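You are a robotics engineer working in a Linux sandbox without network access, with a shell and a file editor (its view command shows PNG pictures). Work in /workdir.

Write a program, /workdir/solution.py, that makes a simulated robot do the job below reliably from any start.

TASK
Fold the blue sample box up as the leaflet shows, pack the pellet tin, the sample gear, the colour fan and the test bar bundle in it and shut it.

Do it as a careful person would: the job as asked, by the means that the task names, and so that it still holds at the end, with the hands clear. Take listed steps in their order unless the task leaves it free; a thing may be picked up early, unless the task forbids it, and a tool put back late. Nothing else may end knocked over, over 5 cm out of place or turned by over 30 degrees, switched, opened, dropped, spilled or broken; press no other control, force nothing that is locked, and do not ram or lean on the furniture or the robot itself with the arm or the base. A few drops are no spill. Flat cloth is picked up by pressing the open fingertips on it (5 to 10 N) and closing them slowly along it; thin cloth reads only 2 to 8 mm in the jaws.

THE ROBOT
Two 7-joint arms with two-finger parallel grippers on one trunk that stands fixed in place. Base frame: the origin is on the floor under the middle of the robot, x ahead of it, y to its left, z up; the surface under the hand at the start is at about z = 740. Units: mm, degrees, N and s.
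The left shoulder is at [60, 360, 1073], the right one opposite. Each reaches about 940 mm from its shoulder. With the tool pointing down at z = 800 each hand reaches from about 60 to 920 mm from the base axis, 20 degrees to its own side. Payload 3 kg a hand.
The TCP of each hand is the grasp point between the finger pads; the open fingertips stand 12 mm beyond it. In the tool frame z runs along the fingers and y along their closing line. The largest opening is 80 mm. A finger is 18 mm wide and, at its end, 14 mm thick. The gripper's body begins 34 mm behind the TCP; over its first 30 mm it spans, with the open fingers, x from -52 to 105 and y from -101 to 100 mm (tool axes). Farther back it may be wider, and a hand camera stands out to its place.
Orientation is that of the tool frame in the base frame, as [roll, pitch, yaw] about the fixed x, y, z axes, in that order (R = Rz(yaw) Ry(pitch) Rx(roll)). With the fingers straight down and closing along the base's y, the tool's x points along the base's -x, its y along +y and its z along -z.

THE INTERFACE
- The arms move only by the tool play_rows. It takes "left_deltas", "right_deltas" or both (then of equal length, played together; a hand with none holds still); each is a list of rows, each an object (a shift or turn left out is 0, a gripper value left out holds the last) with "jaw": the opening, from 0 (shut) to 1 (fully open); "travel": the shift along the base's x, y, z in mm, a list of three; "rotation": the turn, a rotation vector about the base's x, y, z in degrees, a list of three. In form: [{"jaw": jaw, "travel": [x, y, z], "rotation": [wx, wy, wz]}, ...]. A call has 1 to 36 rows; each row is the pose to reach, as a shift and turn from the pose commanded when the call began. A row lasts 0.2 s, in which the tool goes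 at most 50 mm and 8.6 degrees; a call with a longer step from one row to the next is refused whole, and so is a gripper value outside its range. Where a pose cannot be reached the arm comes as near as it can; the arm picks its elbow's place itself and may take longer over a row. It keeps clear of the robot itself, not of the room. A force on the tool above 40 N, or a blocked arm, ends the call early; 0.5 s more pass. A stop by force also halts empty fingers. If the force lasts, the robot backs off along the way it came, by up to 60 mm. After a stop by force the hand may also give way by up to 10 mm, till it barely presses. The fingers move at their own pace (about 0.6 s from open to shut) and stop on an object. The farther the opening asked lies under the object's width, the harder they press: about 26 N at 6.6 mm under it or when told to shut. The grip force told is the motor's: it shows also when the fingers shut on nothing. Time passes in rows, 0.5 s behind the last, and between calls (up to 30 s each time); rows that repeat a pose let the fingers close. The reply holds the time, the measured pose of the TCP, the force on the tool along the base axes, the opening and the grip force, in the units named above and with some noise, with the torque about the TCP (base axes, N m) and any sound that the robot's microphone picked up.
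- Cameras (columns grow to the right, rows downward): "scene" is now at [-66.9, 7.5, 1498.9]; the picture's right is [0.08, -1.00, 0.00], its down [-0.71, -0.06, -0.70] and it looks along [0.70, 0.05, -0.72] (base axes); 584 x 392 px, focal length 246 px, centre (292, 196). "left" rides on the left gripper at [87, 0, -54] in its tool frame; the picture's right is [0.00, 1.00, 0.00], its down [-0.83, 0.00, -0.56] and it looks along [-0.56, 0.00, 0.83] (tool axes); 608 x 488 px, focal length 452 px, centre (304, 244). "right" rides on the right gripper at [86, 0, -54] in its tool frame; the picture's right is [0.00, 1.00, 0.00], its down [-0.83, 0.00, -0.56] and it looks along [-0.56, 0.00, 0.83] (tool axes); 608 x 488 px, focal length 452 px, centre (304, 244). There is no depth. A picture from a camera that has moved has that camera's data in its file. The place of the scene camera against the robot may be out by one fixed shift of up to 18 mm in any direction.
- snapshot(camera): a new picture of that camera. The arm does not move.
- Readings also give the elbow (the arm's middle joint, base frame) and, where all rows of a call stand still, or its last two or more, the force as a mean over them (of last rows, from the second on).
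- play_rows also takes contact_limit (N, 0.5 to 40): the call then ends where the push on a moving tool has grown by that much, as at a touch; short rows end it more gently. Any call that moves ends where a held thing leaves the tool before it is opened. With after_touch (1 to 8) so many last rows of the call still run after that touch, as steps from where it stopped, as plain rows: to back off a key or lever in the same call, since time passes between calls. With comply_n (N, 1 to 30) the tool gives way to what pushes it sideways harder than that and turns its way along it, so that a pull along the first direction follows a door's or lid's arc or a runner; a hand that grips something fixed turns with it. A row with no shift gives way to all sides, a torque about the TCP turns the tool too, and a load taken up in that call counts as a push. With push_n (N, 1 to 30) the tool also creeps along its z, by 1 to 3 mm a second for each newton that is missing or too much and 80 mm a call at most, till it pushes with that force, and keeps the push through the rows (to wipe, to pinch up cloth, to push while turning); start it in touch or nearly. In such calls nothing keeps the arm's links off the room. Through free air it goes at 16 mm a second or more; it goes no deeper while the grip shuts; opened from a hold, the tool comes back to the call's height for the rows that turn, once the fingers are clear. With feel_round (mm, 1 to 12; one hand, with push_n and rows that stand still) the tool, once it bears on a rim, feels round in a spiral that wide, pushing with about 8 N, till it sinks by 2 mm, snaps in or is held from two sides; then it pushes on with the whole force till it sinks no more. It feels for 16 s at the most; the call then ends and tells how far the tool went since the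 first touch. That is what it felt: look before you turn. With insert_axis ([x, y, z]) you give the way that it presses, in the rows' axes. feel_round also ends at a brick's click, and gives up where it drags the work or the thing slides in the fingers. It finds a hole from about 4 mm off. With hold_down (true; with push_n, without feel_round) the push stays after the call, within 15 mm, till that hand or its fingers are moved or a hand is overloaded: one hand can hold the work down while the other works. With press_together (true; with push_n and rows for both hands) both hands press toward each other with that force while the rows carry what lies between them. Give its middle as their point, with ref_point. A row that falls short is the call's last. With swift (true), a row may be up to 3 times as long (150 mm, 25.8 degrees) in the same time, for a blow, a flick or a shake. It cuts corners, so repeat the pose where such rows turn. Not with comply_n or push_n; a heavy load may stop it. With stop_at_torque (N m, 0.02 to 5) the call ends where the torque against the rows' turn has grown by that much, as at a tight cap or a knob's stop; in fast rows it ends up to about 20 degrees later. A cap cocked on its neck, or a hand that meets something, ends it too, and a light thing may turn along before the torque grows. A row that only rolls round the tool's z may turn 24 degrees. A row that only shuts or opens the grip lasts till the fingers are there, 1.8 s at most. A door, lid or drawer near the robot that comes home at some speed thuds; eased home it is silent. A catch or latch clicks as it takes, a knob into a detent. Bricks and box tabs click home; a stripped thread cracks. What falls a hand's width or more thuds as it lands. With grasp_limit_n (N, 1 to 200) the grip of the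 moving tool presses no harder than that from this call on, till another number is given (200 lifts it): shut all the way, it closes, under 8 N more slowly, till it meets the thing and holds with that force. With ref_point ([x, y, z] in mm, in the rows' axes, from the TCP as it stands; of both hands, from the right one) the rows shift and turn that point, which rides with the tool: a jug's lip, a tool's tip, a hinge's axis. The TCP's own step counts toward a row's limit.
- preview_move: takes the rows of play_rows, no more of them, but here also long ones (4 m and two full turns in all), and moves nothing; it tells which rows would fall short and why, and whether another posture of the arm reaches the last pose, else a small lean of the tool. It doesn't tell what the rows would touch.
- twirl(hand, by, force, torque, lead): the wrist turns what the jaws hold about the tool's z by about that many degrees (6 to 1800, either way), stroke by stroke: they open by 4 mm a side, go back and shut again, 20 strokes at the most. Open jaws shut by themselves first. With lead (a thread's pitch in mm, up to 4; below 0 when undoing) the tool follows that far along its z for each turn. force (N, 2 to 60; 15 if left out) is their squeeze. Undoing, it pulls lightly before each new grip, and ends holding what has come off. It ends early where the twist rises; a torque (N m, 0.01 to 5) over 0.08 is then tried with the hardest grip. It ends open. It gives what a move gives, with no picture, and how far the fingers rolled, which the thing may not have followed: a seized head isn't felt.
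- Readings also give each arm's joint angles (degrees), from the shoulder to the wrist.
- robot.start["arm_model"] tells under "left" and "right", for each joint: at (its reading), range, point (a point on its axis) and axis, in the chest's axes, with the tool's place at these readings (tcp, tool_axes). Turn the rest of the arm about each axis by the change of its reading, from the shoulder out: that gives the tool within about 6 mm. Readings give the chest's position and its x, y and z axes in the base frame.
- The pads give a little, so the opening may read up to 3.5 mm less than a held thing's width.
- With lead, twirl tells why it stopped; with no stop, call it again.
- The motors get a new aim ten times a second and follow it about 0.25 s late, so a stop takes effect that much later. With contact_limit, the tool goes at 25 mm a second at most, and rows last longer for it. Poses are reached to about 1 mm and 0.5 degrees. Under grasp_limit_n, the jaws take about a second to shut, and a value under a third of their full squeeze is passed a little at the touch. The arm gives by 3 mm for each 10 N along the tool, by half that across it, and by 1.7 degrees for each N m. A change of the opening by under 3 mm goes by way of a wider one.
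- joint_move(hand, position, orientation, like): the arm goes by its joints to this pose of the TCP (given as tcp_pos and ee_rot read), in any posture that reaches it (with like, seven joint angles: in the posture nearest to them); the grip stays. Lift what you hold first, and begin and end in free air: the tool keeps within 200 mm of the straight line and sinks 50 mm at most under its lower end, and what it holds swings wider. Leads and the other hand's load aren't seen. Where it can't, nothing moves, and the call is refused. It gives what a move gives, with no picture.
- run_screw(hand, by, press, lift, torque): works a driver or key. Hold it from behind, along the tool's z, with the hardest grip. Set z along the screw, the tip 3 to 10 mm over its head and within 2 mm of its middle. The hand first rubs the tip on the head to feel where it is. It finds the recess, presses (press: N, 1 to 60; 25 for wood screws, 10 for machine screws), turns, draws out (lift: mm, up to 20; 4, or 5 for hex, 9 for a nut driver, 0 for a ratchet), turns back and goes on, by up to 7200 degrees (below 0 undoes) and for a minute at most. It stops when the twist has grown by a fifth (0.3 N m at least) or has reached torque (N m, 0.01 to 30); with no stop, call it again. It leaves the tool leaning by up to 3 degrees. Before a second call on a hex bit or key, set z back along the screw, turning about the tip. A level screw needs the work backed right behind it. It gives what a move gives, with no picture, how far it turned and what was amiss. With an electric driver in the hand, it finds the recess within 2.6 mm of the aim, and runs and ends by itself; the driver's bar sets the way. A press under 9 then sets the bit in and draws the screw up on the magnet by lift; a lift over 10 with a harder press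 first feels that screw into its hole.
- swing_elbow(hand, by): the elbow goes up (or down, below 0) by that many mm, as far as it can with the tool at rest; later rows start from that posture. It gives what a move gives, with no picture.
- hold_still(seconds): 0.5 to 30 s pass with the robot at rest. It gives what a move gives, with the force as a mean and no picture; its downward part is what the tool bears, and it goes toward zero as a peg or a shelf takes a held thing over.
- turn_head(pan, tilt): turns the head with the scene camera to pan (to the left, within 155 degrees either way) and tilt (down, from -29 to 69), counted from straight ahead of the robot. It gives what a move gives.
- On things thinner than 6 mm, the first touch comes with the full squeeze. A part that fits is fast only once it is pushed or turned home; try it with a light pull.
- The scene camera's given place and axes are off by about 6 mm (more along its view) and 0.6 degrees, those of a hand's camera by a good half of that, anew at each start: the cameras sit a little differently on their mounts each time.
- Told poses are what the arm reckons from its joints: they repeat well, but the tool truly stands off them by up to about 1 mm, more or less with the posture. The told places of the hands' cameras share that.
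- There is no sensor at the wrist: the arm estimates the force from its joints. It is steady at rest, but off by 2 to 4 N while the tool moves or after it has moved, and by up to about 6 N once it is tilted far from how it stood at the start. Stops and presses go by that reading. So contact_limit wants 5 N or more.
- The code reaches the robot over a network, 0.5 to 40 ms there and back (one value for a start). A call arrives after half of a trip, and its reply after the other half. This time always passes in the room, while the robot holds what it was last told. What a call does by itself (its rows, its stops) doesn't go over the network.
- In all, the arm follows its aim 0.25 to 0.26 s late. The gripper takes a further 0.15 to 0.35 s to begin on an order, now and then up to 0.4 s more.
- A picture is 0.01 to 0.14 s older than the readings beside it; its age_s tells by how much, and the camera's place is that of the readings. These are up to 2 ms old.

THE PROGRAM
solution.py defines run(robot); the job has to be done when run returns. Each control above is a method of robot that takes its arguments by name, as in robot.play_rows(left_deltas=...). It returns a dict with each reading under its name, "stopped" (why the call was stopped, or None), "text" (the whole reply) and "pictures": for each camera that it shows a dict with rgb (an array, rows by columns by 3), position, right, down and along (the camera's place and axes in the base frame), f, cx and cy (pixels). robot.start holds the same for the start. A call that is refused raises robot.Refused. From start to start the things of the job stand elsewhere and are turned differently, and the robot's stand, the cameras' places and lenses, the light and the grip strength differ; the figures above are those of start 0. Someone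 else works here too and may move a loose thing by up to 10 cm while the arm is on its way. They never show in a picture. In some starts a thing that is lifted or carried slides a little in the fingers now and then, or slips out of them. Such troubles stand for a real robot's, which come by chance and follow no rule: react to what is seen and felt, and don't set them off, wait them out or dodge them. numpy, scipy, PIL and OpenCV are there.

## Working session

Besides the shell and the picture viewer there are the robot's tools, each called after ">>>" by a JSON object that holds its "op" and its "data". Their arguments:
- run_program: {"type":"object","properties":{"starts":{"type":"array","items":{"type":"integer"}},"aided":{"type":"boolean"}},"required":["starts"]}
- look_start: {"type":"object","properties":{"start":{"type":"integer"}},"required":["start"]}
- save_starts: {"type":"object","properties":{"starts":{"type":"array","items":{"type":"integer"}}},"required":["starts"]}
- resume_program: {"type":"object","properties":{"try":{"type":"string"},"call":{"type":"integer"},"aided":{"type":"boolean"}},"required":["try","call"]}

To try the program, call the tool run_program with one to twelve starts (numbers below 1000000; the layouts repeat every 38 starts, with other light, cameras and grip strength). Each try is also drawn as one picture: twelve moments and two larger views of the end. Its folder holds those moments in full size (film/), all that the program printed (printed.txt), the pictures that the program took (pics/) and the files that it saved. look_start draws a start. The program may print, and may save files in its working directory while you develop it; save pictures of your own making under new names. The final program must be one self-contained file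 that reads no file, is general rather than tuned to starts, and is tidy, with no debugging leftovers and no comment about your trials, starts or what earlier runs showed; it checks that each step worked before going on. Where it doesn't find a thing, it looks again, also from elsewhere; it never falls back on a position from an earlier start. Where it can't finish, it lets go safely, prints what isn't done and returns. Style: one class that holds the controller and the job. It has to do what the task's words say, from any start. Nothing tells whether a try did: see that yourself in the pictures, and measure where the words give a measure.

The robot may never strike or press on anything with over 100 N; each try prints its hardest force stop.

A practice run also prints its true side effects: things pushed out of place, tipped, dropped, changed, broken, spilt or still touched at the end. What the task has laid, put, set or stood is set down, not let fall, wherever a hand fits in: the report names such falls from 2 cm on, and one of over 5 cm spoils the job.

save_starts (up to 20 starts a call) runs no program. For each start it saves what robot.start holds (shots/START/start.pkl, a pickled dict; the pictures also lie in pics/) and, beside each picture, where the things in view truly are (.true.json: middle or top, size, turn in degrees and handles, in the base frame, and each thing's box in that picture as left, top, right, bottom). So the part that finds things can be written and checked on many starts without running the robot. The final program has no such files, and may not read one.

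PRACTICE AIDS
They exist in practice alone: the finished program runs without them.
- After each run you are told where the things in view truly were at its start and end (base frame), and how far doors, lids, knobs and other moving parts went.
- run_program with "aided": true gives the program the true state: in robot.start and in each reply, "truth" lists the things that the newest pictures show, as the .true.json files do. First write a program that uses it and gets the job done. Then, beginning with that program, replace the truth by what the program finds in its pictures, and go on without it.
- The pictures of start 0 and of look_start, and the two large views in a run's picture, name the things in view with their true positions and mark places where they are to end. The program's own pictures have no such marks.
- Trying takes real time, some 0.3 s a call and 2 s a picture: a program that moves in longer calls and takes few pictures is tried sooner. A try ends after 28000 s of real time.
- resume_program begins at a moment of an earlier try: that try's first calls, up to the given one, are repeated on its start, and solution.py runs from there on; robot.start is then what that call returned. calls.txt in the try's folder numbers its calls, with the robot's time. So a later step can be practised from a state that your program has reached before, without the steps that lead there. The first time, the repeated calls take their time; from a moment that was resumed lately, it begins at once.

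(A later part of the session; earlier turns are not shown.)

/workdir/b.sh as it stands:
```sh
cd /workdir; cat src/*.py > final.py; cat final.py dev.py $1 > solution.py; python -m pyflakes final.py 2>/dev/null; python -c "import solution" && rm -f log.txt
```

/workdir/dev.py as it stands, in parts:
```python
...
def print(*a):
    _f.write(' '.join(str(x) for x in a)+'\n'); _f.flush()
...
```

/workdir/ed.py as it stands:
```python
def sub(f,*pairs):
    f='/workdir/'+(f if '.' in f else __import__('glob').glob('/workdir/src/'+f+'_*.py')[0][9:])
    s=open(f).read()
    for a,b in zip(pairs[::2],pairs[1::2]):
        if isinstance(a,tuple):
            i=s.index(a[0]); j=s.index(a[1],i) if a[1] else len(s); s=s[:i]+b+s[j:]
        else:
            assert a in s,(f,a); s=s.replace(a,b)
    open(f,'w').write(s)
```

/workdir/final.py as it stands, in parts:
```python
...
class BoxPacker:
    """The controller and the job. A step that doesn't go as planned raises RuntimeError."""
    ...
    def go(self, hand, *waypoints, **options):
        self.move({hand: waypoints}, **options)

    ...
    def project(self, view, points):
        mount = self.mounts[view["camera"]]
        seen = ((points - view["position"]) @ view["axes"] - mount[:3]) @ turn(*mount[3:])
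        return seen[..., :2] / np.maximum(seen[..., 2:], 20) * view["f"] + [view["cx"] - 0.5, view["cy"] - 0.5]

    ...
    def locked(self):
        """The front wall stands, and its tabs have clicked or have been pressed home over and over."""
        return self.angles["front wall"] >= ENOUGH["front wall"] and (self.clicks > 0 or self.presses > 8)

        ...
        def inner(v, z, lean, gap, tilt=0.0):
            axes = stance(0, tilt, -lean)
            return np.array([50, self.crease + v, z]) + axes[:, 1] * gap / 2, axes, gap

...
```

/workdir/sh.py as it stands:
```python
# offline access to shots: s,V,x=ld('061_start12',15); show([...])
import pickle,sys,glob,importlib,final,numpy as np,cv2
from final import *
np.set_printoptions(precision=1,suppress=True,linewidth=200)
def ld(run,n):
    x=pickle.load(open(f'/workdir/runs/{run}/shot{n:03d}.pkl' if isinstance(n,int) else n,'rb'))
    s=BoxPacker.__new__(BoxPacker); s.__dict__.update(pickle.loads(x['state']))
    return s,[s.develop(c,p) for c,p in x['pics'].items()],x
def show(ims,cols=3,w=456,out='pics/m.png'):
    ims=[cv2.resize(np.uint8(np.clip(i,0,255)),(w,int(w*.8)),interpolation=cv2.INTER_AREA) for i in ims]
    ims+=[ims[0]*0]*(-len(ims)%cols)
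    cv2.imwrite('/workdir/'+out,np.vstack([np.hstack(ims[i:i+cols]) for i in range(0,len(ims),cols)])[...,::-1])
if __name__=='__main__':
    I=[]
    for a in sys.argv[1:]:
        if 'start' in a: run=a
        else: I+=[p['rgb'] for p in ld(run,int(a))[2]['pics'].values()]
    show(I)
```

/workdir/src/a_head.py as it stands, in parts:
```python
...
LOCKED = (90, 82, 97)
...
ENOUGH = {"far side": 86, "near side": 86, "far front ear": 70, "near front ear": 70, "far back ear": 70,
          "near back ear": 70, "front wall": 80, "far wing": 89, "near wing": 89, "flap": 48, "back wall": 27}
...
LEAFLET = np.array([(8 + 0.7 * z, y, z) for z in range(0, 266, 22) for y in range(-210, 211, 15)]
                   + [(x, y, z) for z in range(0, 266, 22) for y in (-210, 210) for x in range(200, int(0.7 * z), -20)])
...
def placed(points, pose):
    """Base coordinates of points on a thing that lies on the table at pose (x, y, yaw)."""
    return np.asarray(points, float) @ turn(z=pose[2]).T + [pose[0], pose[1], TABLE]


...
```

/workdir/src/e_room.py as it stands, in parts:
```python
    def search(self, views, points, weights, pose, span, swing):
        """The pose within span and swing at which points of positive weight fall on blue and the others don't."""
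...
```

```bash
cd /workdir; f=runs/064_start1/log.txt; awk '/^LOOK 144/,/^LOOK 231/' $f | grep -v handgap | cut -c1-175 | sed 's/NBE=[0-9/]* FBE=[0-9/]*//' ; awk '/^LOOK 148/,/^LOOK 158/' runs/064_start17/log.txt | cut -c1-100 | sed -n 2,6p
```

```text
LOOK 144 304s far back ear near back ear 540.1,11.1,4.0 box 0.7,-0.2,-0.2 q0.82 NS=89/85 FS=90/86 NFE=90/94 FFE=90/92 
    145 310s l[-19.5,45.8,15.7]F[1,2,-1]g0 r[50.0,-216.8,7.6]F[-0,2,2]g0 box 0.7,-0.1,-0.2
    146 312s l[-20.4,46.3,7.8]F[1,-1,10]g0 box 0.4,0.0,-0.1
    147 313s l[-20.3,46.1,7.0]F[-1,1,19]g0 box 0.4,0.6,-0.1
    148 315s r[49.6,-217.4,0.1]F[-2,-1,8]g0 box 0.4,0.6,-0.1
  table 0.1
    149 316s r[50.3,-216.8,1.2]F[1,-0,2]g0 box 0.4,0.6,-0.1
    150 318s r[49.6,-209.4,0.5]F[3,-7,0]g0 box 0.6,0.6,-0.1
  edge -0.4 box 0.6,0.6,-0.1
    151 318s r[50.0,-209.1,0.5]F[4,-8,0]g0 box 0.7,0.8,0.0
    152 322s r[49.9,-164.8,71.6]F[-0,1,-0]g0 box 0.9,1.6,0.1 FW=5 WT=4 IW=-2
    153 325s r[49.6,-80.0,69.1]F[-1,1,-1]g0 box 0.9,1.6,0.1
    154 327s r[49.3,-192.6,101.6]F[1,2,1]g0 box 0.9,1.6,0.1
    155 328s l[-20.0,47.4,8.7]F[-2,2,5]g0 box 0.9,1.6,0.1
    156 334s l[-0.3,290.2,230.2]F[1,0,0]g80 r[0.2,-149.4,229.3]F[1,0,1]g80 box 0.8,1.7,0.1
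   joint_move right [-47.9, 17.1, 74.3, 125.9, -21.3, 51.5, -54.2] [-7.1, 5.7, 31.8, 126.4, -3.9, 49.0, -66.4]
LOOK 160 336s front wall 540.3,12.7,4.2 box 0.6,0.1,-0.1 q0.73 NS=89/85 FS=90/86 NFE=90/94 FFE=90/92  FW=-1/5 WT=15/4 IW=0/-2
    161 342s l[-20.3,46.8,14.5]F[1,1,-1]g0 r[49.9,-217.4,6.6]F[0,2,0]g0 box 0.6,0.1,-0.1
    162 344s l[-19.3,45.3,8.0]F[2,0,9]g0 box 0.6,0.1,-0.1
    163 345s l[-19.3,45.3,7.1]F[2,1,18]g0 box 0.6,0.1,-0.1
    164 346s r[49.6,-217.6,0.1]F[-1,0,6]g0 box 0.5,0.1,-0.1
  table 0.1
    165 347s r[49.7,-216.5,1.3]F[0,2,1]g0 box 0.5,0.1,-0.1
    166 349s r[50.2,-208.2,0.9]F[-1,-5,2]g0 box 0.6,0.2,-0.0
    167 352s r[49.5,-165.2,72.1]F[-1,-2,-1]g0 box 0.5,0.3,-0.0 FW=39 WT=15 IW=7
    168 356s r[50.9,-82.1,70.1]F[0,-6,-1]g0 box 1.0,1.2,0.4 NS=85 NFE=102 FFE=106 FW=91 WT=21 IW=10
    169 357s r[49.2,-192.8,102.0]F[1,2,1]g0 box 0.9,1.2,0.3 NFE=94 FFE=92 FW=46 WT=8 IW=1
    170 358s l[-18.8,45.8,8.7]F[-1,3,2]g0 box 1.5,1.0,0.4
    171 364s l[0.6,288.8,229.7]F[-0,1,0]g80 r[-0.3,-149.6,230.0]F[2,-1,1]g80 box 1.1,1.1,0.4
   joint_move right [-47.1, 17.1, 73.8, 125.6, -21.0, 51.8, -54.8] [-7.6, 5.9, 32.5, 126.3, -4.2, 49.1, -66.6]
LOOK 175 366s front wall 541.2,13.7,4.7 box 0.1,0.2,-0.1 q0.83 NS=88/85 FS=90/86 NFE=90/94 FFE=90/92  FW=37/46 WT=0/8 IW=40/1
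    176 372s l[-20.9,46.3,16.0]F[1,2,-1]g0 r[50.2,-203.5,51.6]F[-0,1,1]g0 box 0.2,0.2,-0.1
    177 374s l[-19.4,46.2,8.2]F[3,-0,10]g0 box 0.3,0.2,-0.2
    178 375s l[-19.5,46.0,7.1]F[-1,1,19]g0 box 0.3,0.2,-0.2
    179 376s r[49.9,-183.6,37.1]F[-1,1,0]g0 box 0.3,0.2,-0.2
    180 382s r[50.9,-91.1,46.7]F[2,-4,1]g38 box 1.9,2.3,1.1 NS=71 FS=71 NFE=150 FFE=150 FW=104 WT=18 IW=6
    181 388s r[49.4,-74.0,16.8]F[0,2,7]g27 box 3.0,3.1,1.5 NS=73 FS=73 NFE=167 FFE=167 FW=85 WT=143 IW=9
    182 390s l[-18.7,48.6,10.0]F[1,2,-3]g0 box 3.0,3.1,1.5
    183 391s r[50.1,-83.8,17.3]F[-3,-1,4]g21 box 5.2,-3.2,-0.1 FW=82 WT=148 IW=6
    184 393s r[51.6,-82.8,18.0]F[-9,-8,36]g23 box 6.5,-1.2,0.2 WT=151 IW=3
    185 395s r[50.0,-74.9,15.2]F[0,-2,4]g26 box 7.4,6.6,-0.0 NFE=165 FFE=165 FW=79 WT=149 IW=7
    186 397s r[50.1,-83.9,17.6]F[0,0,2]g20 box 7.8,1.5,-0.6 NFE=162 FFE=162 FW=74 WT=154
    187 399s r[51.8,-83.3,16.9]F[-11,-5,31]g23 box 9.1,2.8,-0.2 WT=156 IW=3
    188 401s r[50.4,-75.4,15.0]F[-2,1,3]g26 box 10.8,10.3,-0.5 FW=72 WT=154 IW=7
    189 402s r[50.5,-83.9,17.2]F[-0,-2,5]g20 box 11.2,3.3,-0.8 WT=155
    190 405s r[52.4,-83.5,15.7]F[-6,-5,28]g23 box 12.1,4.3,-0.3 WT=157 IW=3
    191 406s r[50.4,-75.3,14.9]F[-1,0,4]g26 box 12.4,9.2,-0.4 WT=153 IW=6
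    192 408s r[50.2,-82.9,18.8]F[2,-1,2]g24 box 13.3,4.3,-1.3 FW=74
    193 410s r[49.5,-83.0,79.7]F[0,-2,1]g24 box 13.2,4.2,-1.4 NFE=99 FFE=100 FW=61 WT=94 IW=1
    194 415s l[0.2,289.5,230.0]F[3,-0,-1]g80 r[-0.4,-149.8,229.8]F[1,1,1]g80 box 13.1,4.2,-1.4
LOOK 197 415s front wall 553.7,19.1,3.6 box 0.2,-0.2,-0.2 q0.73 NS=78/75 FS=78/74 NFE=90/99 FFE=90/100  FW=72/61 WT=82/94 IW=97/1
    198 422s l[-19.8,46.7,15.6]F[2,-0,-2]g0 r[49.5,-203.6,51.8]F[-1,1,1]g0 box 0.3,-0.2,-0.2
    199 424s l[-19.6,45.8,8.2]F[3,-0,9]g0 box 0.3,-0.2,-0.2
    200 425s l[-19.6,45.7,7.1]F[-0,-0,19]g0 box 0.3,-0.2,-0.2
    201 426s r[50.0,-183.4,36.9]F[-1,1,2]g0 box 0.3,-0.2,-0.2
    202 430s r[50.7,-89.3,46.7]F[0,-1,2]g38 box 0.3,-0.2,-0.2 NS=81 FS=81 NFE=116 FFE=116 FW=72
  > 203 stopped in row 21 (right hand): the force on the tool passed its limit at 45 N (the readings are from after the stop); the commanded pose is now the measured one
    203 435s r[53.5,-68.1,48.8]F[1,-2,3]g37 box 2.4,0.8,0.3 NS=92 FS=92 NFE=108 FFE=108 FW=91
Interrupted: stopped in row 21 (right hand): the force on the tool passed its limit at 45 N (the readings are from after the stop); the commanded pose is now the measured one
    204 441s l[-0.9,289.8,228.0]F[3,0,-0]g80 r[-1.0,-149.8,229.0]F[-0,-0,0]g80 box 2.0,10.6,1.1 NFE=98 FFE=98 FW=62
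   joint_move right [11.0, 7.0, 13.8, 124.2, -2.5, 48.8, -67.0] [-1.8, 7.6, 26.8, 124.1, -4.9, 48.9, -65.2]
LOOK 208 442s front wall 554.8,29.9,4.9 box 0.3,-0.1,-0.2 q0.76 NS=92/92 FS=95/91 NFE=90/98 FFE=90/98  FW=62/62 WT=60/95 IW=60/2
    209 449s l[-19.5,45.8,15.9]F[1,2,-1]g0 r[50.3,-203.6,52.3]F[-1,-2,-1]g0 box 0.3,-0.1,-0.2
    210 451s l[-20.1,45.9,8.0]F[3,-1,10]g0 box 0.3,-0.1,-0.2
    211 452s l[-20.1,45.9,7.0]F[-0,0,20]g0 box 0.3,-0.1,-0.2
    212 453s r[49.1,-182.8,36.2]F[0,-0,0]g0 box 0.3,-0.1,-0.2
    213 458s r[49.6,-88.7,46.7]F[-0,-0,2]g44 box 0.2,-0.1,-0.2 FW=65 WT=100
  > 214 stopped in row 29 (right hand): the held thing left the tool; the commanded pose is now the measured one
    215 466s r[50.2,-76.1,13.2]F[1,3,3]g29 box 0.7,-0.2,-0.6 NFE=92 FFE=92 FW=90 IW=55
    216 467s l[-19.5,46.5,9.9]F[1,0,-1]g0 box 0.6,-0.9,-0.6 IW=57
    217 469s r[49.9,-85.3,14.6]F[0,1,1]g22 box -0.3,-7.8,-0.2 NFE=90 FFE=90 FW=89 WT=96 IW=63
    218 471s r[52.0,-83.3,15.6]F[-9,-5,29]g22 box 1.1,-5.9,0.2
    219 473s r[50.4,-76.5,13.4]F[-0,1,3]g26 box 0.2,1.0,0.0 IW=61
    220 474s r[50.2,-85.5,14.5]F[0,1,-1]g22 box 0.1,-7.9,-0.2 WT=95 IW=66
    221 477s r[51.2,-84.0,14.8]F[-11,-4,30]g22 box 0.8,-5.8,-0.2
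    222 479s r[50.5,-77.2,12.6]F[1,0,2]g29 box 1.7,-1.3,-0.3 WT=98 IW=58
    223 481s r[49.9,-85.3,14.8]F[-2,-1,1]g15 box 0.7,-4.2,-0.0 WT=76 IW=93
    224 483s r[50.8,-83.8,15.0]F[-10,-5,29]g15 box 1.4,-3.1,0.2 FW=90 WT=72 IW=98
    225 485s r[49.8,-80.9,13.4]F[1,1,-0]g21 box 1.9,-2.1,0.2 WT=82 IW=83
    226 486s r[49.9,-83.9,16.8]F[-0,0,0]g24 box 2.0,-6.3,-0.1 FW=89 WT=97 IW=62
    227 487s r[49.6,-85.1,78.1]F[1,1,0]g24 box 2.3,-5.4,-0.1 WT=94 IW=52
    228 493s l[-0.5,289.9,227.9]F[1,1,0]g80 r[0.3,-150.5,229.0]F[2,1,1]g80 box 2.3,-5.3,-0.0
LOOK 231 493s front wall 557.1,24.6,5.0 box 0.4,0.2,-0.2 q0.94 NS=95/91 FS=95/91 NFE=90/90 FFE=90/90  FW=86/88 WT=82/94 IW=97/52
    149 318s l[-20.2,45.8,16.5]F[0,-0,-0]g0 r[49.6,-216.8,6.9]F[1,1,1]g0 box -0.5,-0.1,0.2
    150 320s l[-20.3,46.0,8.1]F[-1,0,12]g0 box -0.3,-0.1,0.2
    151 321s l[-20.2,45.9,7.1]F[-1,0,20]g0 box -0.3,-0.1,0.2
  > 152 stopped in row 6 (right hand): the force on the tool passed its limit at 40 N (the readings 
    152 322s r[49.5,-217.7,0.4]F[-0,1,1]g6 box 0.1,0.4,0.0
```

```bash
cd /workdir && cat > t11.py <<'E'
import glob,re,sys
for f in [f for a in sys.argv[1:] for f in sorted(glob.glob(f'runs/{a}*/log.txt'))]:
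    A={};o=[]
    for l in open(f):
        if not l.startswith('    '): continue
        A.update(re.findall(r'(\w+)=(-?\d+)',l))
        m=re.search(r' r\[(.*?)\]F\[(.*?)\]g(\d+)',l)
        if not m or ' l[' in l: continue
        u,v,z=map(float,m[1].split(','));g=int(m[3])
        if not 45<u<56: continue
        s=f"{A.get('FW')}/{A.get('WT')}/{A.get('IW')}"
        if g==0 and -172<v<-155 and 68<z<78: o.append('| a'+s)
        if g==0 and -90<v<-70 and 66<z<75: o.append('b'+s)
        if g==0 and v<-180 and z>72: o.append('rest'+s)
        if 35<g<46 and 43<z<52: o.append(f"P2:{s} e{A['NFE']},{A['FFE']} F{m[2].split(',')[1]}")
        if 9<g<25 and 14<z<19 and -86<v<-79 and (not o or 'pinch' not in o[-1]): o.append(f'pinch{g}')
    if o: print(f[5:-8].replace('_start',':'),*o)
E
python t11.py 061 062 063 064
```

```text
061:0 | a32/17/14 b50/86/10 rest22/44/1 P2:87/72/5 e92,92 F-2 P2:87/77/5 e92,92 F1 pinch13
061:12 | a30/20/14 b49/87/9 rest22/44/1 P2:86/74/5 e93,91 F-3 P2:89/76/7 e95,95 F-1 P2:89/85/9 e95,95 F-1 pinch12
061:16 | a30/22/14 b50/86/9 rest22/44/1 P2:90/68/5 e93,95 F-0 P2:88/76/7 e93,93 F0 P2:90/84/7 e95,95 F0 P2:88/70/106 e90,91 F-0 P2:88/57/63 e90,91 F-2 P2:88/57/63 e90,91 F-2 pinch11
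062:0 | a4/-2/None b4/-2/None rest4/-2/None P2:4/-2/None e91,93 F-1 pinch24 | a40/11/10 b91/19/11 rest46/6/1 P2:92/36/7 e107,119 F-13 pinch13
062:13 | a32/18/14 b51/85/9 rest23/43/1 P2:88/71/5 e92,94 F-3 pinch12
062:19 | a30/22/14 b51/85/9 rest23/44/1 P2:88/70/5 e93,94 F-2 pinch15
062:3 | a32/18/14 b50/86/9 rest22/43/1 P2:89/70/5 e93,95 F-0 pinch12 P2:90/70/109 e91,91 F-0 pinch10
062:5 | a31/21/14 b51/86/9 rest23/44/1 P2:90/70/5 e96,96 F-2 pinch13
063:14 | a32/17/14 b50/85/9 rest23/44/1 P2:86/74/6 e92,93 F1 pinch13
063:3 | a32/18/14 b49/87/9 rest22/44/1 P2:87/72/5 e93,97 F-3 pinch14
063:4 | a31/19/14 b50/86/9 rest22/44/1 P2:87/72/5 e93,92 F-3 pinch16
063:5 | a31/20/14 b50/87/9 rest22/44/1 P2:90/70/4 e97,98 F-3 pinch16
063:6 | a2/None/None b2/None/None rest2/None/None P2:2/None/None e93,92 F1 pinch24 | a38/12/12 b57/79/9 rest26/39/1 P2:90/63/5 e95,90 F-4 pinch14
063:7 | a5/4/None b5/4/None rest5/4/None P2:5/4/None e92,91 F-3 pinch24 | a40/15/7 b91/23/11 rest46/9/1 P2:92/45/8 e108,117 F-12
064:1 | a5/4/-2 b5/4/-2 rest5/4/-2 | a39/15/7 b91/21/10 rest46/8/1 P2:104/18/6 e150,150 F-4 pinch21 P2:72/94/1 e116,116 F-1 P2:91/94/1 e108,108 F-2 P2:65/100/1 e98,98 F-0 pinch22 P2:89/92/52 e90,90 F1 pinch17
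064:10 | a31/19/14 b50/85/9 rest23/43/1 P2:90/68/4 e92,98 F-3 pinch13
064:17 | a36/14/13 b55/82/9 rest26/41/1 P2:90/67/5 e95,96 F-2 pinch14
064:18 | a29/23/14 b51/85/9 rest23/44/1 P2:88/71/5 e92,97 F-2 pinch15
064:3 | a31/20/14 b50/86/9 rest22/44/1 P2:89/70/5 e97,98 F-0 pinch14
064:4 | a30/22/14 b50/86/9 rest22/44/1 P2:89/70/5 e95,98 F-3 pinch15
064:7 | a30/22/14 b51/85/9 rest23/43/1 P2:88/70/5 e92,95 F-2 pinch16
064:8 | a31/20/14 b51/86/9 rest23/44/1 P2:90/70/5 e93,97 F-2 pinch12
```

```bash
cd /workdir && python - <<'E'
from ed import sub
sub('h',('        self.go("right", *starmap(outer, [(-51, 86, 33)','    def lock_front'),
'''        curl = [(-35, 88, 38), (-18, 86, 43), (4, 81, 46), (18, 78, 36)]
        for lead in ([(-51, 86, 33)], [(-67, 98, 38), (-54, 82, 38)]):
            self.go("right", *starmap(outer, lead + curl), speed=40, dwell=5)
            self.go("right", *starmap(outer, [(5, 98, 36), (-50, 110, 36), (-85, 110, 36)]), speed=120)

''',
'''"""Prises the front wall up by its edge and bends it against the ears, so that it stays half raised."""''',
'''"""Prises the front wall up by its edge, then presses on that edge to bend the crease along its top."""''',
('    def locked','    def outer'),'''    def locked(self):
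        return self.angles["front wall"] >= ENOUGH["front wall"] and self.clicks > 0

''','''            self.presses += 1
''','')
sub('b','self.finished, self.clicks, self.presses = True, 0, 0','self.finished, self.clicks = True, 0','[1]) - 3],)','[1]) - 2.6],)')
sub('f','''[LOCKED, *product(range(0, 71, 10), range(0, 61, 15), range(0, 61, 20))]''','''[LOCKED, *product(range(0, 73, 6), range(0, 101, 10), [0])]''')
E
cat > x2.py <<'E'

_st=BoxPacker.steps
def _steps(s):
    l=_st(s); return l[:[x[0] for x in l].index("locking the front wall")+1]
BoxPacker.steps=_steps
E
./b.sh x2.py
```

```text
(no output)
```

>>> {"op": "resume_program", "data": {"try": "064_start1", "call": 160, "aided": true}}

```text
start 1: the program ran to its end; ended at 415 s after 38 calls; force stops 0; side effects: none; picture: runs/065_start1/film.png
truly, at the start (base frame, mm): blue sample box middle [583.0, -43.0, 741.0], turned -9.0 degrees; pellet tin middle [528.0, -331.0, 749.0], turned 38.0 degrees; blue sample box inside top [584.0, -42.0, 743.0], turned -9.0 degrees; sample gear middle [747.0, -253.0, 748.0], turned -10.0 degrees; colour fan middle [467.0, 320.0, 748.0], turned 173.0 degrees; test bar bundle middle [750.0, 389.0, 748.0], turned 115.0 degrees; blue sample box inner wall middle [555.0, -211.0, 741.0], turned to -0.0 degrees (shut 90.0, open 0.0); blue sample box left lid wing middle [515.0, 194.0, 741.0], turned to 0.0 degrees (shut 90.0, open 0.0); blue sample box wall top middle [560.0, -182.0, 741.0], turned to -0.0 degrees (shut 90.0, open 0.0); blue sample box lid middle [619.0, 173.0, 741.0], turned to 0.0 degrees (shut 90.0, open 0.0); blue sample box lid flap middle [636.0, 274.0, 741.0], turned to 0.0 degrees (shut 90.0, open 0.0); blue sample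 box front wall middle [565.0, -154.0, 741.0], turned to -0.0 degrees (shut 90.0, open 0.0); blue sample box right front ear middle [680.0, -173.0, 741.0], turned to -0.0 degrees (shut 90.0, open 0.0); blue sample box left back ear middle [486.0, 86.0, 741.0], turned to 0.0 degrees (shut 90.0, open 0.0); blue sample box back wall middle [602.0, 68.0, 741.0], turned to -0.0 degrees (shut 90.0, open 0.0); blue sample box left front ear middle [449.0, -135.0, 741.0], turned to -0.0 degrees (shut 90.0, open 0.0)
truly, at the end (base frame, mm): blue sample box middle [542.0, 15.0, 742.0], turned 5.0 degrees; pellet tin middle [528.0, -331.0, 749.0], turned 38.0 degrees; blue sample box inside top [542.0, 16.0, 743.0], turned 5.0 degrees; sample gear middle [783.0, -261.0, 748.0], turned -10.0 degrees; colour fan middle [471.0, 530.0, 748.0], turned 173.0 degrees; test bar bundle middle [745.0, 448.0, 748.0], turned 116.0 degrees
truly, parts that move: blue sample box inner wall turns from 90 (shut) to 0 (open) degrees: -0 at the start, -1.6 to 100.5 on the way, 91.9 at the end; blue sample box left lid wing turns from 90 (shut) to 0 (open) degrees: 0 at the start, 0 to 0.1 on the way, 0.1 at the end; blue sample box wall top turns from 90 (shut) to 0 (open) degrees: -0 at the start, -0.1 to 97.8 on the way, 87.3 at the end; blue sample box lid turns from 90 (shut) to 0 (open) degrees: 0 at the start, -0.1 to 0.1 on the way, 0 at the end; blue sample box lid flap turns from 90 (shut) to 0 (open) degrees: 0 at the start, 0 to 0.1 on the way, 0.1 at the end; blue sample box front wall turns from 90 (shut) to 0 (open) degrees: -0 at the start, -0 to 91.3 on the way, 89.4 at the end; blue sample box right front ear turns from 90 (shut) to 0 (open) degrees: -0 at the start, -55.4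 to 156.3 on the way, 89.6 at the end; blue sample box left back ear turns from 90 (shut) to 0 (open) degrees: 0 at the start, -57.4 to 160 on the way, 94.3 at the end
```

>>> {"op": "resume_program", "data": {"try": "064_start10", "call": 132, "aided": true}}

```text
start 10: the program ran to its end; ended at 388 s after 47 calls; force stops 0; side effects: none; picture: runs/066_start10/film.png
truly, at the start (base frame, mm): blue sample box middle [583.0, 98.0, 741.0], turned -14.0 degrees; pellet tin middle [485.0, -325.0, 749.0], turned 6.0 degrees; blue sample box inside top [583.0, 100.0, 743.0], turned -14.0 degrees; sample gear middle [624.0, -180.0, 748.0], turned -3.0 degrees; colour fan middle [647.0, 529.0, 748.0], turned 80.0 degrees; test bar bundle middle [457.0, 423.0, 748.0], turned 100.0 degrees; blue sample box left lid wing middle [534.0, 340.0, 741.0], turned to 0.0 degrees (shut 90.0, open 0.0); blue sample box lid flap middle [662.0, 410.0, 741.0], turned to 0.0 degrees (shut 90.0, open 0.0); blue sample box lid middle [637.0, 311.0, 741.0], turned to 0.0 degrees (shut 90.0, open 0.0); blue sample box left back ear middle [497.0, 236.0, 741.0], turned to 0.0 degrees (shut 90.0, open 0.0); blue sample box back wall middle [610.0, 207.0, 741.0], turned to -0.0 degrees (shut 90.0, open 0.0); blue sample box right lid wing middle [741.0, 288.0, 741.0], turned to 0.0 degrees (shut 90.0, open 0.0); blue sample box inner wall middle [541.0, -66.0, 741.0], turned to -0.0 degrees (shut 90.0, open 0.0); blue sample box wall top middle [548.0, -38.0, 741.0], turned to -0.0 degrees (shut 90.0, open 0.0); blue sample box front wall middle [555.0, -10.0, 741.0], turned to -0.0 degrees (shut 90.0, open 0.0); blue sample box right back ear middle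 [724.0, 178.0, 741.0], turned to 0.0 degrees (shut 90.0, open 0.0)
truly, at the end (base frame, mm): blue sample box middle [511.0, 15.0, 742.0], turned 4.0 degrees; pellet tin middle [485.0, -325.0, 749.0], turned 6.0 degrees; blue sample box inside top [511.0, 17.0, 743.0], turned 4.0 degrees; sample gear middle [663.0, -279.0, 748.0], turned -2.0 degrees; colour fan middle [647.0, 529.0, 748.0], turned 80.0 degrees; test bar bundle middle [423.0, 526.0, 748.0], turned 100.0 degrees
truly, parts that move: blue sample box left lid wing turns from 90 (shut) to 0 (open) degrees: 0 at the start, 0 to 0.1 on the way, 0.1 at the end; blue sample box lid flap turns from 90 (shut) to 0 (open) degrees: 0 at the start, 0 to 0.1 on the way, 0.1 at the end; blue sample box lid turns from 90 (shut) to 0 (open) degrees: 0 at the start, -0.2 to 0 on the way, 0 at the end; blue sample box left back ear turns from 90 (shut) to 0 (open) degrees: 0 at the start, -58.3 to 158 on the way, 93 at the end; blue sample box back wall turns from 90 (shut) to 0 (open) degrees: -0 at the start, -1.2 to 0.6 on the way, 0 at the end; blue sample box right lid wing turns from 90 (shut) to 0 (open) degrees: 0 at the start, 0 to 0.1 on the way, 0.1 at the end; blue sample box inner wall turns from 90 (shut) to 0 (open) degrees: -0 at the start, -0.1 to 111.8 on the way, 99.5 at the end; blue sample box wall top turns from 90 (shut) to 0 (open) degrees: -0 at the start, -0 to 98.6 on the way, 79.6 at the end
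```

```bash
cd /workdir && python t11.py 065 066; for f in runs/06[56]*/log.txt; do grep -v handgap $f | cut -c1-175 | sed 's/NBE=[0-9/]* FBE=[0-9/]*//' | tail -n +9 | grep -E "WT|IW|>|Inter|Stop"; done
```

```text
065:1 | a39/16/8 b91/21/10 rest46/8/1 b46/87/12 rest46/45/4 P2:89/70/7 e96,95 F-1 pinch13
066:10 | a31/21/14 b51/84/9 rest23/43/1 b34/99/9 rest23/51/1 P2:81/84/5 e92,98 F-3 pinch16
    168 353s r[49.5,-164.5,72.5]F[-3,-1,-0]g0 box 0.6,0.3,-0.1 FW=39 WT=16 IW=8
    169 357s r[50.6,-82.5,69.8]F[2,-5,0]g0 box 1.3,1.3,0.4 NFE=104 FFE=107 FW=91 WT=21 IW=10
    170 359s r[49.3,-182.6,102.2]F[-0,1,1]g0 box 1.6,1.4,0.4 NFE=94 FFE=92 FW=46 WT=8 IW=1
    171 364s r[49.3,-79.7,70.9]F[-1,1,4]g0 box 1.6,1.4,0.7 WT=87 IW=12
    172 365s r[49.0,-182.2,102.3]F[-1,1,0]g0 box 1.6,1.4,0.6 WT=45 IW=4
LOOK 178 374s front wall 541.7,14.5,5.0 box 0.1,-0.5,-0.2 q0.92 NS=88/85 FS=90/86 NFE=90/94 FFE=90/92  FW=47/46 WT=50/45 IW=0/4
    183 388s r[50.8,-88.2,48.3]F[-0,-1,3]g39 box 0.2,-0.5,-0.1 NFE=96 FFE=95 FW=89 WT=70 IW=7
  > 184 stopped in row 29 (right hand): the held thing left the tool; the commanded pose is now the measured one
    185 397s r[50.9,-77.1,14.5]F[-0,-3,2]g24 box 0.2,0.3,-0.3 NS=91 FS=90 NFE=92 FFE=92 WT=92 IW=67
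    186 398s l[-19.2,46.4,10.5]F[1,2,-2]g0 box -0.5,1.3,-0.3 NFE=90 FFE=90 WT=97 IW=63
    187 400s r[51.1,-85.4,15.2]F[-0,1,-0]g13 box -0.9,-3.6,0.2 WT=73 IW=100
  > 188 heard: click, click
    188 402s r[51.5,-83.6,14.0]F[-9,-5,26]g9 box -0.3,0.3,0.2 WT=80
    189 404s r[50.4,-84.1,17.4]F[1,-0,0]g24 box 0.2,0.3,0.2 WT=87 IW=92
LOOK 194 410s front wall 541.2,15.2,5.4 box 0.6,-0.4,-0.1 q0.91 NS=93/90 FS=94/90 NFE=90/90 FFE=90/90  FW=86/89 WT=82/87 IW=97/92
    141 312s r[51.0,-167.4,72.6]F[-1,-5,2]g0 box -1.0,0.5,0.2 FW=31 WT=21 IW=14
    142 316s r[50.4,-81.3,70.5]F[0,-2,-0]g0 box -0.8,0.5,0.2 FW=51 WT=84 IW=9
    143 318s r[50.0,-183.7,101.8]F[1,1,-2]g0 box -0.7,0.5,0.3 FW=23 WT=43 IW=1
    144 323s r[50.1,-80.9,70.5]F[-3,0,-2]g0 box -0.8,0.6,0.2 FW=34 WT=99 IW=9
    145 324s r[49.8,-184.1,102.3]F[-1,0,-3]g0 box -0.7,0.6,0.2 FW=23 WT=51 IW=1
LOOK 151 333s front wall 509.0,15.4,4.3 box -1.2,-0.2,-0.0 q0.86 NS=91/87 FS=88/84 NFE=88/92 FFE=90/93  FW=25/23 WT=70/51
    156 348s r[49.2,-89.8,46.8]F[0,-3,0]g39 box -1.4,-0.0,-0.1 FFE=98 FW=81 WT=84 IW=5
    157 355s r[49.8,-76.2,14.8]F[1,2,5]g26 box -1.3,-0.0,-0.1 NS=90 FS=90 FFE=91 FW=90 WT=98 IW=59
  > 158 stopped in row 1 (right hand): the held thing left the tool; the commanded pose is now the measured one
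    160 359s r[51.0,-85.0,17.3]F[-2,-2,2]g16 box -0.3,-4.6,-0.3 WT=80 IW=88
    161 361s r[52.0,-85.1,17.5]F[-13,-10,35]g14 box -0.2,-4.1,-0.2 WT=72 IW=100
    162 363s r[51.2,-81.8,14.3]F[-0,-3,-1]g18 box 0.8,-3.2,0.3 WT=75 IW=93
    163 364s r[49.0,-84.4,13.6]F[-1,4,-7]g10 box -0.1,-0.5,-0.5 WT=68 IW=112
    164 367s r[51.0,-83.7,12.9]F[-10,-7,24]g9 box 0.9,-0.2,0.2 WT=75 IW=106
    165 369s r[50.5,-82.8,14.2]F[0,-2,-1]g13 box 0.8,0.5,-0.0 WT=77 IW=102
    166 370s r[49.9,-84.6,13.8]F[-3,3,-4]g10 box 1.0,-1.2,-0.3 WT=72 IW=108
    167 372s r[51.4,-84.3,13.3]F[-7,-5,24]g9 box 1.9,-0.5,0.1 WT=79 IW=102
  > 168 heard: click, click
    168 374s r[50.3,-83.0,13.5]F[-0,-3,-0]g13 box 1.9,-0.5,0.1 IW=100
LOOK 175 383s front wall 511.9,15.6,4.5 box -1.2,-0.5,-0.1 q0.96 NS=93/90 FS=94/90 NFE=88/90 FFE=90/90  FW=88/90 WT=82/80 IW=97/100
```

```bash
cd /workdir && cat > t12.py <<'E'
import glob,re,sys
for f in [f for a in sys.argv[1:] for f in sorted(glob.glob(f'runs/{a}*/log.txt'))]:
    A={};o=[]
    for l in open(f):
        if 'click' in l: o.append('CLICK')
        if not l.startswith('    '): continue
        A.update(re.findall(r'(\w+)=(-?\d+)',l))
        m=re.search(r' r\[(.*?)\]F\[(.*?)\]g(\d+)',l)
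        if not m or ' l[' in l: continue
        u,v,z=map(float,m[1].split(','));g=int(m[3])
        if 45<u<56 and 5<g<24 and z<20 and -90<v<-70: o.append(f"g{g}z{z:.0f}F{m[2].split(',')[2]}:{A.get('WT')}/{A.get('IW')}"+('T' if 'tilt' in l else ''))
    if o: print(f[5:-8].replace('_start',':'),*o[:10])
E
python t12.py 062 063 064 065 066
```

```text
062:0 g6z14F1:-2/None g6z14F1:-2/None g13z17F3:72/101 CLICK g9z15F27:80/101
062:13 g12z18F4:70/105 g9z17F32:77/103 g13z14F-1:79/100 g10z15F0:75/106 CLICK g9z14F24:81/100
062:19 g15z16F0:76/93 g14z16F34:71/101 g19z14F0:76/91 g10z15F-4:70/110 g9z14F28:78/102 CLICK g14z14F-1:78/99 g10z15F1:80/99 g9z14F31:80/99
062:3 g12z17F6:70/106 g10z15F-2:68/112 g9z14F22:76/104 g13z14F-2:76/102 g10z14F-3:76/105 CLICK g9z13F23:80/100
062:5 g13z16F1:72/100 g13z16F29:70/104 g18z14F2:77/92 g10z15F-2:70/110 g9z12F19:80/101 CLICK g14z14F1:80/101 g10z15F-2:80/101 g9z15F25:80/101
063:14 g13z16F2:72/100 g9z16F29:72/108 CLICK g13z14F0:81/98 g10z16F-1:81/100T g9z14F20:81/100
063:3 g14z16F0:73/99 g9z15F25:73/108 g13z14F-1:77/102 g10z15F-2:77/105 CLICK g9z14F22:80/100
063:4 g16z17F1:80/88 g16z17F31:75/93 g10z15F-3:70/110 CLICK g9z14F25:81/100
063:5 g16z16F0:78/90 g16z16F28:74/95 g17z14F0:74/95 g13z15F2:71/104 g9z14F25:77/104 CLICK g13z14F1:82/97 g10z15F-1:82/97 g9z14F23:82/97
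063:6 g14z16F-2:74/97 g9z15F29:72/109 g13z13F-3:78/102 g10z15F-2:75/105 CLICK g9z14F23:81/100
063:7 g7z13F0:4/None g7z14F-0:4/None g7z14F-0:4/None g14z16F2:74/97 g9z16F31:73/107 g13z13F1:76/103 g10z15F-2:74/106T g9z14F26:80/101 CLICK g13z13F2:80/101
064:1 g21z17F4:148/6 g23z18F36:151/3 g20z18F2:154/7 g23z17F31:156/3 g20z17F5:155/7 g23z16F28:157/3 g22z15F1:96/63 g22z16F29:96/63 g22z14F-1:95/66 g22z15F30:95/66
064:10 g13z16F2:73/99 g9z16F32:73/107 g13z14F-0:78/101 g10z14F-4:73/108 g9z14F25:78/102 CLICK g13z13F-1:78/100 g10z14F-2:78/102 g9z14F26:78/102
064:17 g22z15F5:87/75 g14z16F-1:74/97 g9z16F29:72/108 g13z14F1:77/102 g10z14F-2:73/107 g9z14F25:79/101 CLICK g13z14F1:79/100 g10z16F2:79/100 g9z15F23:79/100
064:18 g15z16F3:76/94 g9z15F29:76/104 g13z14F1:78/100 g10z15F-3:75/105T CLICK g9z13F22:80/100
064:3 g14z15F-1:73/100 g9z14F24:78/103 g13z13F-1:80/100 CLICK g10z15F-0:80/100 g9z14F23:80/100
064:4 g15z16F1:76/94 g15z15F29:72/98 g20z13F0:80/88 g10z14F-2:70/110 CLICK g9z12F25:80/100
064:7 g16z17F3:79/90 g15z17F35:73/96 g19z14F2:78/90 g12z16F-1:70/106 g9z15F29:73/106 g13z14F1:77/102 g10z15F1:73/107 g9z14F24:79/101 CLICK g13z14F1:79/100
064:8 g12z16F4:70/104 g9z15F28:73/107 g13z13F-0:78/101 g10z15F-1:75/105 CLICK g9z14F23:81/100
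065:1 g13z15F-0:73/100 CLICK g9z14F26:80/100
066:10 g16z17F2:80/88 g14z18F35:72/100 g18z14F-1:75/93 g10z14F-7:68/112 g9z13F24:75/106 g13z14F-1:77/102 g10z14F-4:72/108 g9z13F24:79/102 CLICK g13z14F-0:79/100
```

```bash
cd /workdir && python - <<'E'
from ed import sub
sub('h',('        for _ in range(3):\n            self.go("right", *[(*inner(-2','        self.go("right", inner(-8.6, 18'),
'''        for _ in range(5):
            self.go("right", *[(*inner(-2, 14 + lean / 5, lean, 9, 3)[:2], 0) for lean in (1, 4, 7)], dwell=2)
            self.go("right", *[(*inner(-1.5, z, 0, 9, 3)[:2], 0) for z in (14, 8)], speed=12, dwell=1)
            gap = self.reading["right_gripper_width"] + 4
            self.go("right", inner(-2.5, 14, -2, gap, 3), speed=25, dwell=2)
            if gap < 15 and not self.clicks:
                self.go("right", inner(-2.5, -3, 0, gap, 3), speed=12, dwell=2)
            if self.clicks:
                break
''')
E
./b.sh x2.py
```

```text
(no output)
```

>>> {"op": "resume_program", "data": {"try": "066_start10", "call": 151, "aided": true}}

```text
start 10: the program ran to its end; ended at 380 s after 23 calls; force stops 0; side effects: none; picture: runs/067_start10/film.png
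truly, at the start (base frame, mm): blue sample box middle [583.0, 98.0, 741.0], turned -14.0 degrees; pellet tin middle [485.0, -325.0, 749.0], turned 6.0 degrees; blue sample box inside top [583.0, 100.0, 743.0], turned -14.0 degrees; sample gear middle [624.0, -180.0, 748.0], turned -3.0 degrees; colour fan middle [647.0, 529.0, 748.0], turned 80.0 degrees; test bar bundle middle [457.0, 423.0, 748.0], turned 100.0 degrees; blue sample box left lid wing middle [534.0, 340.0, 741.0], turned to 0.0 degrees (shut 90.0, open 0.0); blue sample box lid flap middle [662.0, 410.0, 741.0], turned to 0.0 degrees (shut 90.0, open 0.0); blue sample box lid middle [637.0, 311.0, 741.0], turned to 0.0 degrees (shut 90.0, open 0.0); blue sample box left back ear middle [497.0, 236.0, 741.0], turned to 0.0 degrees (shut 90.0, open 0.0); blue sample box back wall middle [610.0, 207.0, 741.0], turned to -0.0 degrees (shut 90.0, open 0.0); blue sample box right lid wing middle [741.0, 288.0, 741.0], turned to 0.0 degrees (shut 90.0, open 0.0); blue sample box inner wall middle [541.0, -66.0, 741.0], turned to -0.0 degrees (shut 90.0, open 0.0); blue sample box wall top middle [548.0, -38.0, 741.0], turned to -0.0 degrees (shut 90.0, open 0.0); blue sample box front wall middle [555.0, -10.0, 741.0], turned to -0.0 degrees (shut 90.0, open 0.0); blue sample box right back ear middle [724.0, 178.0, 741.0], turned to 0.0 degrees (shut 90.0, open 0.0)
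truly, at the end (base frame, mm): blue sample box middle [510.0, 14.0, 741.0], turned 4.0 degrees; pellet tin middle [485.0, -325.0, 749.0], turned 6.0 degrees; blue sample box inside top [510.0, 16.0, 743.0], turned 4.0 degrees; sample gear middle [663.0, -279.0, 748.0], turned -2.0 degrees; colour fan middle [647.0, 529.0, 748.0], turned 80.0 degrees; test bar bundle middle [423.0, 526.0, 748.0], turned 100.0 degrees
truly, parts that move: blue sample box left lid wing turns from 90 (shut) to 0 (open) degrees: 0 at the start, 0 to 0.1 on the way, 0.1 at the end; blue sample box lid flap turns from 90 (shut) to 0 (open) degrees: 0 at the start, 0 to 0.1 on the way, 0.1 at the end; blue sample box lid turns from 90 (shut) to 0 (open) degrees: 0 at the start, 0 to 0 on the way, 0 at the end; blue sample box left back ear turns from 90 (shut) to 0 (open) degrees: 0 at the start, 0 to 93.4 on the way, 92.8 at the end; blue sample box back wall turns from 90 (shut) to 0 (open) degrees: -0 at the start, -0.6 to 0.1 on the way, -0 at the end; blue sample box right lid wing turns from 90 (shut) to 0 (open) degrees: 0 at the start, 0 to 0.1 on the way, 0.1 at the end; blue sample box inner wall turns from 90 (shut) to 0 (open) degrees: -0 at the start, -0 to 105.9 on the way, 89 at the end; blue sample box wall top turns from 90 (shut) to 0 (open) degrees: -0 at the start, -0 to 98.6 on the way, 90.2 at the end
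```

```bash
cd /workdir && python t12.py 067; grep -v handgap runs/067*/log.txt | cut -c1-120 | tail -n +8 | head -24
```

```text
067:10 g15z16F1:76/95 g9z16F18:76/106 g13z13F-2:78/101 CLICK g14z8F21:90/89
    157 349s r[49.8,-89.5,46.8]F[-1,-3,-2]g39 box -1.5,-0.3,0.0 FFE=97 FW=80 WT=84 IW=5
    158 357s r[50.1,-76.3,14.6]F[-1,4,2]g26 box -1.2,-0.2,-0.1 NS=90 FS=90 FFE=91 FW=90 WT=98 IW=60
    159 358s l[-19.9,46.3,10.1]F[1,-2,-1]g0 box -1.1,-0.5,-0.2
    160 360s r[50.3,-85.0,16.3]F[-0,-1,1]g15 box -1.1,-4.2,-0.1 NFE=90 WT=76 IW=95
    161 362s r[51.1,-84.7,15.6]F[-4,-2,18]g9 box -1.2,-1.2,0.3 IW=106
    162 364s r[49.8,-84.2,13.4]F[-1,-0,-2]g13 box -1.2,-1.2,0.3 WT=78 IW=101
  > 163 heard: click, click
    163 366s r[52.0,-82.2,7.7]F[-7,-2,21]g14 box 0.6,-0.3,-0.1 WT=90 IW=89
    164 368s r[50.5,-84.6,17.6]F[-1,-2,-1]g24 box 0.7,-1.3,-0.4
    165 369s r[49.8,-84.4,78.7]F[0,-0,-3]g24 box 0.8,-1.3,-0.4
    166 374s l[0.5,290.1,229.5]F[1,-1,1]g80 r[-0.1,-150.7,229.5]F[0,-1,0]g80 box 0.9,-1.4,-0.5
   joint_move right [9.3, 0.7, 16.8, 131.9, -0.3, 47.4, -68.1] [9.3, 0.7, 16.8, 131.9, -0.3, 47.5, -68.1]
LOOK 170 375s front wall 511.1,15.1,3.9 box -1.1,-0.9,-0.1 q0.96 NS=94/90 FS=94/90 NFE=88/90 FFE=90/90 NBE=91/93 FBE=95/
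The box is folded, packed and shut.
    171 380s l[-97.2,352.1,477.8]F[0,-0,2]g80 r[-146.6,-366.5,477.9]F[-2,-1,-1]g80 box -1.1,-1.0,0.1
```

```bash
cd /workdir && python - <<'E'
from ed import sub
sub('h','if gap < 15 and not self.clicks:','if gap < 15:','''"""Rolls the inner wall over the ears and pinches it until its tabs lock."""''','''"""Rolls the inner wall over the ears, pinches it flat and pushes its tabs home with the palm."""''')
E
./b.sh; awk '/^LOOK 335/,/^LOOK 386/' runs/064_start4/log.txt | cut -c1-90 | grep -v joint; python - <<'E'
from sh import *
I=[]
for n in (338,353):
    s,V,x=ld('064_start4',n); v=V[0]; im=v['rgb'].copy()
    cv2.polylines(im,[cv2.convexHull(np.int32(s.project(v,placed(LEAFLET,s.leaflet))))],True,(255,0,0),2); I.append(im); print(x['truth']['test bar bundle']['centre'])
I+=[I[0]*0]+[p['rgb'] for p in ld('064_start3',364)[2]['pics'].values()]
show(I)
E
```

```text
LOOK 335 713s 518.8,8.7,4.0 box -0.4,0.2,0.1 q0.75 NS=93/89 FS=94/90 NFE=94/90 FFE=98/90 N
    336 717s r[-154.8,-359.4,477.3]F[-0,1,1]g80 box -0.5,0.2,0.1
    337 721s l[327.5,290.7,194.4]F[0,-0,-1]g80 box -0.5,0.2,0.1
    339 725s l[-104.8,359.8,478.4]F[-2,-0,-0]g80 r[-154.7,-359.2,477.3]F[0,1,0]g80 box -0.
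    340 726s l[-104.4,359.6,478.4]F[-1,-1,-0]g80 r[-154.6,-359.2,477.4]F[1,1,1]g80 box -0.
    344 727s l[-104.4,359.6,478.4]F[-1,-1,-0]g80 r[-154.6,-359.2,477.4]F[1,1,1]g80 box -0.
Interrupted: the test bar bundle wasn't where it had been seen
    345 732s l[-0.1,290.0,230.5]F[-1,-0,-1]g80 r[-0.1,-149.9,229.8]F[1,-0,-0]g80 box -0.5,
LOOK 350 735s 518.8,8.9,4.0 box -0.4,0.0,0.1 q0.84 NS=93/89 FS=94/90 NFE=94/90 FFE=98/90 N
    351 739s r[-154.5,-359.1,477.4]F[-1,-1,-0]g80 box -0.5,0.0,0.1
    352 744s l[219.5,106.0,194.7]F[-1,1,-1]g80 box -0.5,0.1,0.1
    354 746s l[220.1,109.4,69.2]F[-1,0,-0]g34 box -0.5,0.1,0.1
    356 748s l[221.4,109.4,28.7]F[0,-1,0]g34 box -0.5,0.1,0.1
    358 749s l[221.2,110.4,27.4]F[-0,1,-0]g34 box -0.5,0.1,0.1
    359 750s l[221.7,110.6,7.8]F[-1,1,0]g34 box -0.5,0.1,0.1
    360 752s l[221.7,110.6,8.0]F[-1,1,0]g18 box -0.5,0.1,0.1
PICK left g17.8 lean8 360 test bar bundle 200,100 true 194,98,8
    361 756s l[238.0,301.0,16.1]F[-2,1,1]g18 box -0.5,-0.0,0.1
    362 757s l[237.8,300.7,8.2]F[-0,0,0]g18 box -0.5,-0.0,0.1
    363 758s l[237.7,300.7,8.0]F[-0,1,0]g29 box -0.5,-0.0,0.2
    364 760s l[237.6,300.6,87.3]F[-0,-0,-0]g29 box -0.6,0.0,0.1
PUT 365 test bar bundle 214,291 true 210,287,8
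    366 761s r[-154.4,-358.9,477.5]F[-1,-1,1]g80 box -0.6,0.0,0.1
    367 764s l[214.6,291.7,194.1]F[-2,-0,0]g80 box -0.6,0.0,0.1
    369 766s l[212.2,290.0,69.5]F[-1,1,1]g34 box -0.5,-0.0,0.2
    371 768s l[214.3,291.8,29.0]F[-1,-0,-0]g34 box -0.5,-0.0,0.2
    373 769s l[214.3,291.7,24.6]F[0,-1,1]g34 box -0.5,-0.0,0.2
    374 770s l[214.1,291.7,4.0]F[-1,1,0]g34 box -0.5,-0.0,0.2
    375 772s l[214.3,291.9,4.8]F[-0,1,0]g10 box -0.5,-0.0,0.2
PICK left g9.8 lean0 375 test bar bundle 215,292 true 209,289,8
    377 782s l[30.3,23.7,21.0]F[-1,0,1]g10 box -0.5,-0.0,0.2
    378 783s l[31.4,24.1,12.6]F[-1,0,1]g10 box -0.5,-0.0,0.2
    379 784s l[30.1,24.2,12.7]F[-0,1,-0]g21 box -0.5,-0.0,0.2
    380 786s l[30.0,23.9,93.4]F[-2,-0,-1]g21 box -0.5,-0.0,0.2
PUT 381 test bar bundle 30,26 true 24,24,11
    382 793s l[-0.2,289.6,229.7]F[0,1,-1]g80 r[0.0,-149.8,230.1]F[1,-0,0]g80 box -0.5,0.0,
LOOK 386 794s 518.8,8.7,4.0 box -0.5,0.3,0.1 q0.82 NS=93/89 FS=94/90 NFE=94/90 FFE=98/90 N
[706.0, 118.0, 748.0]
[706.0, 118.0, 748.0]
```

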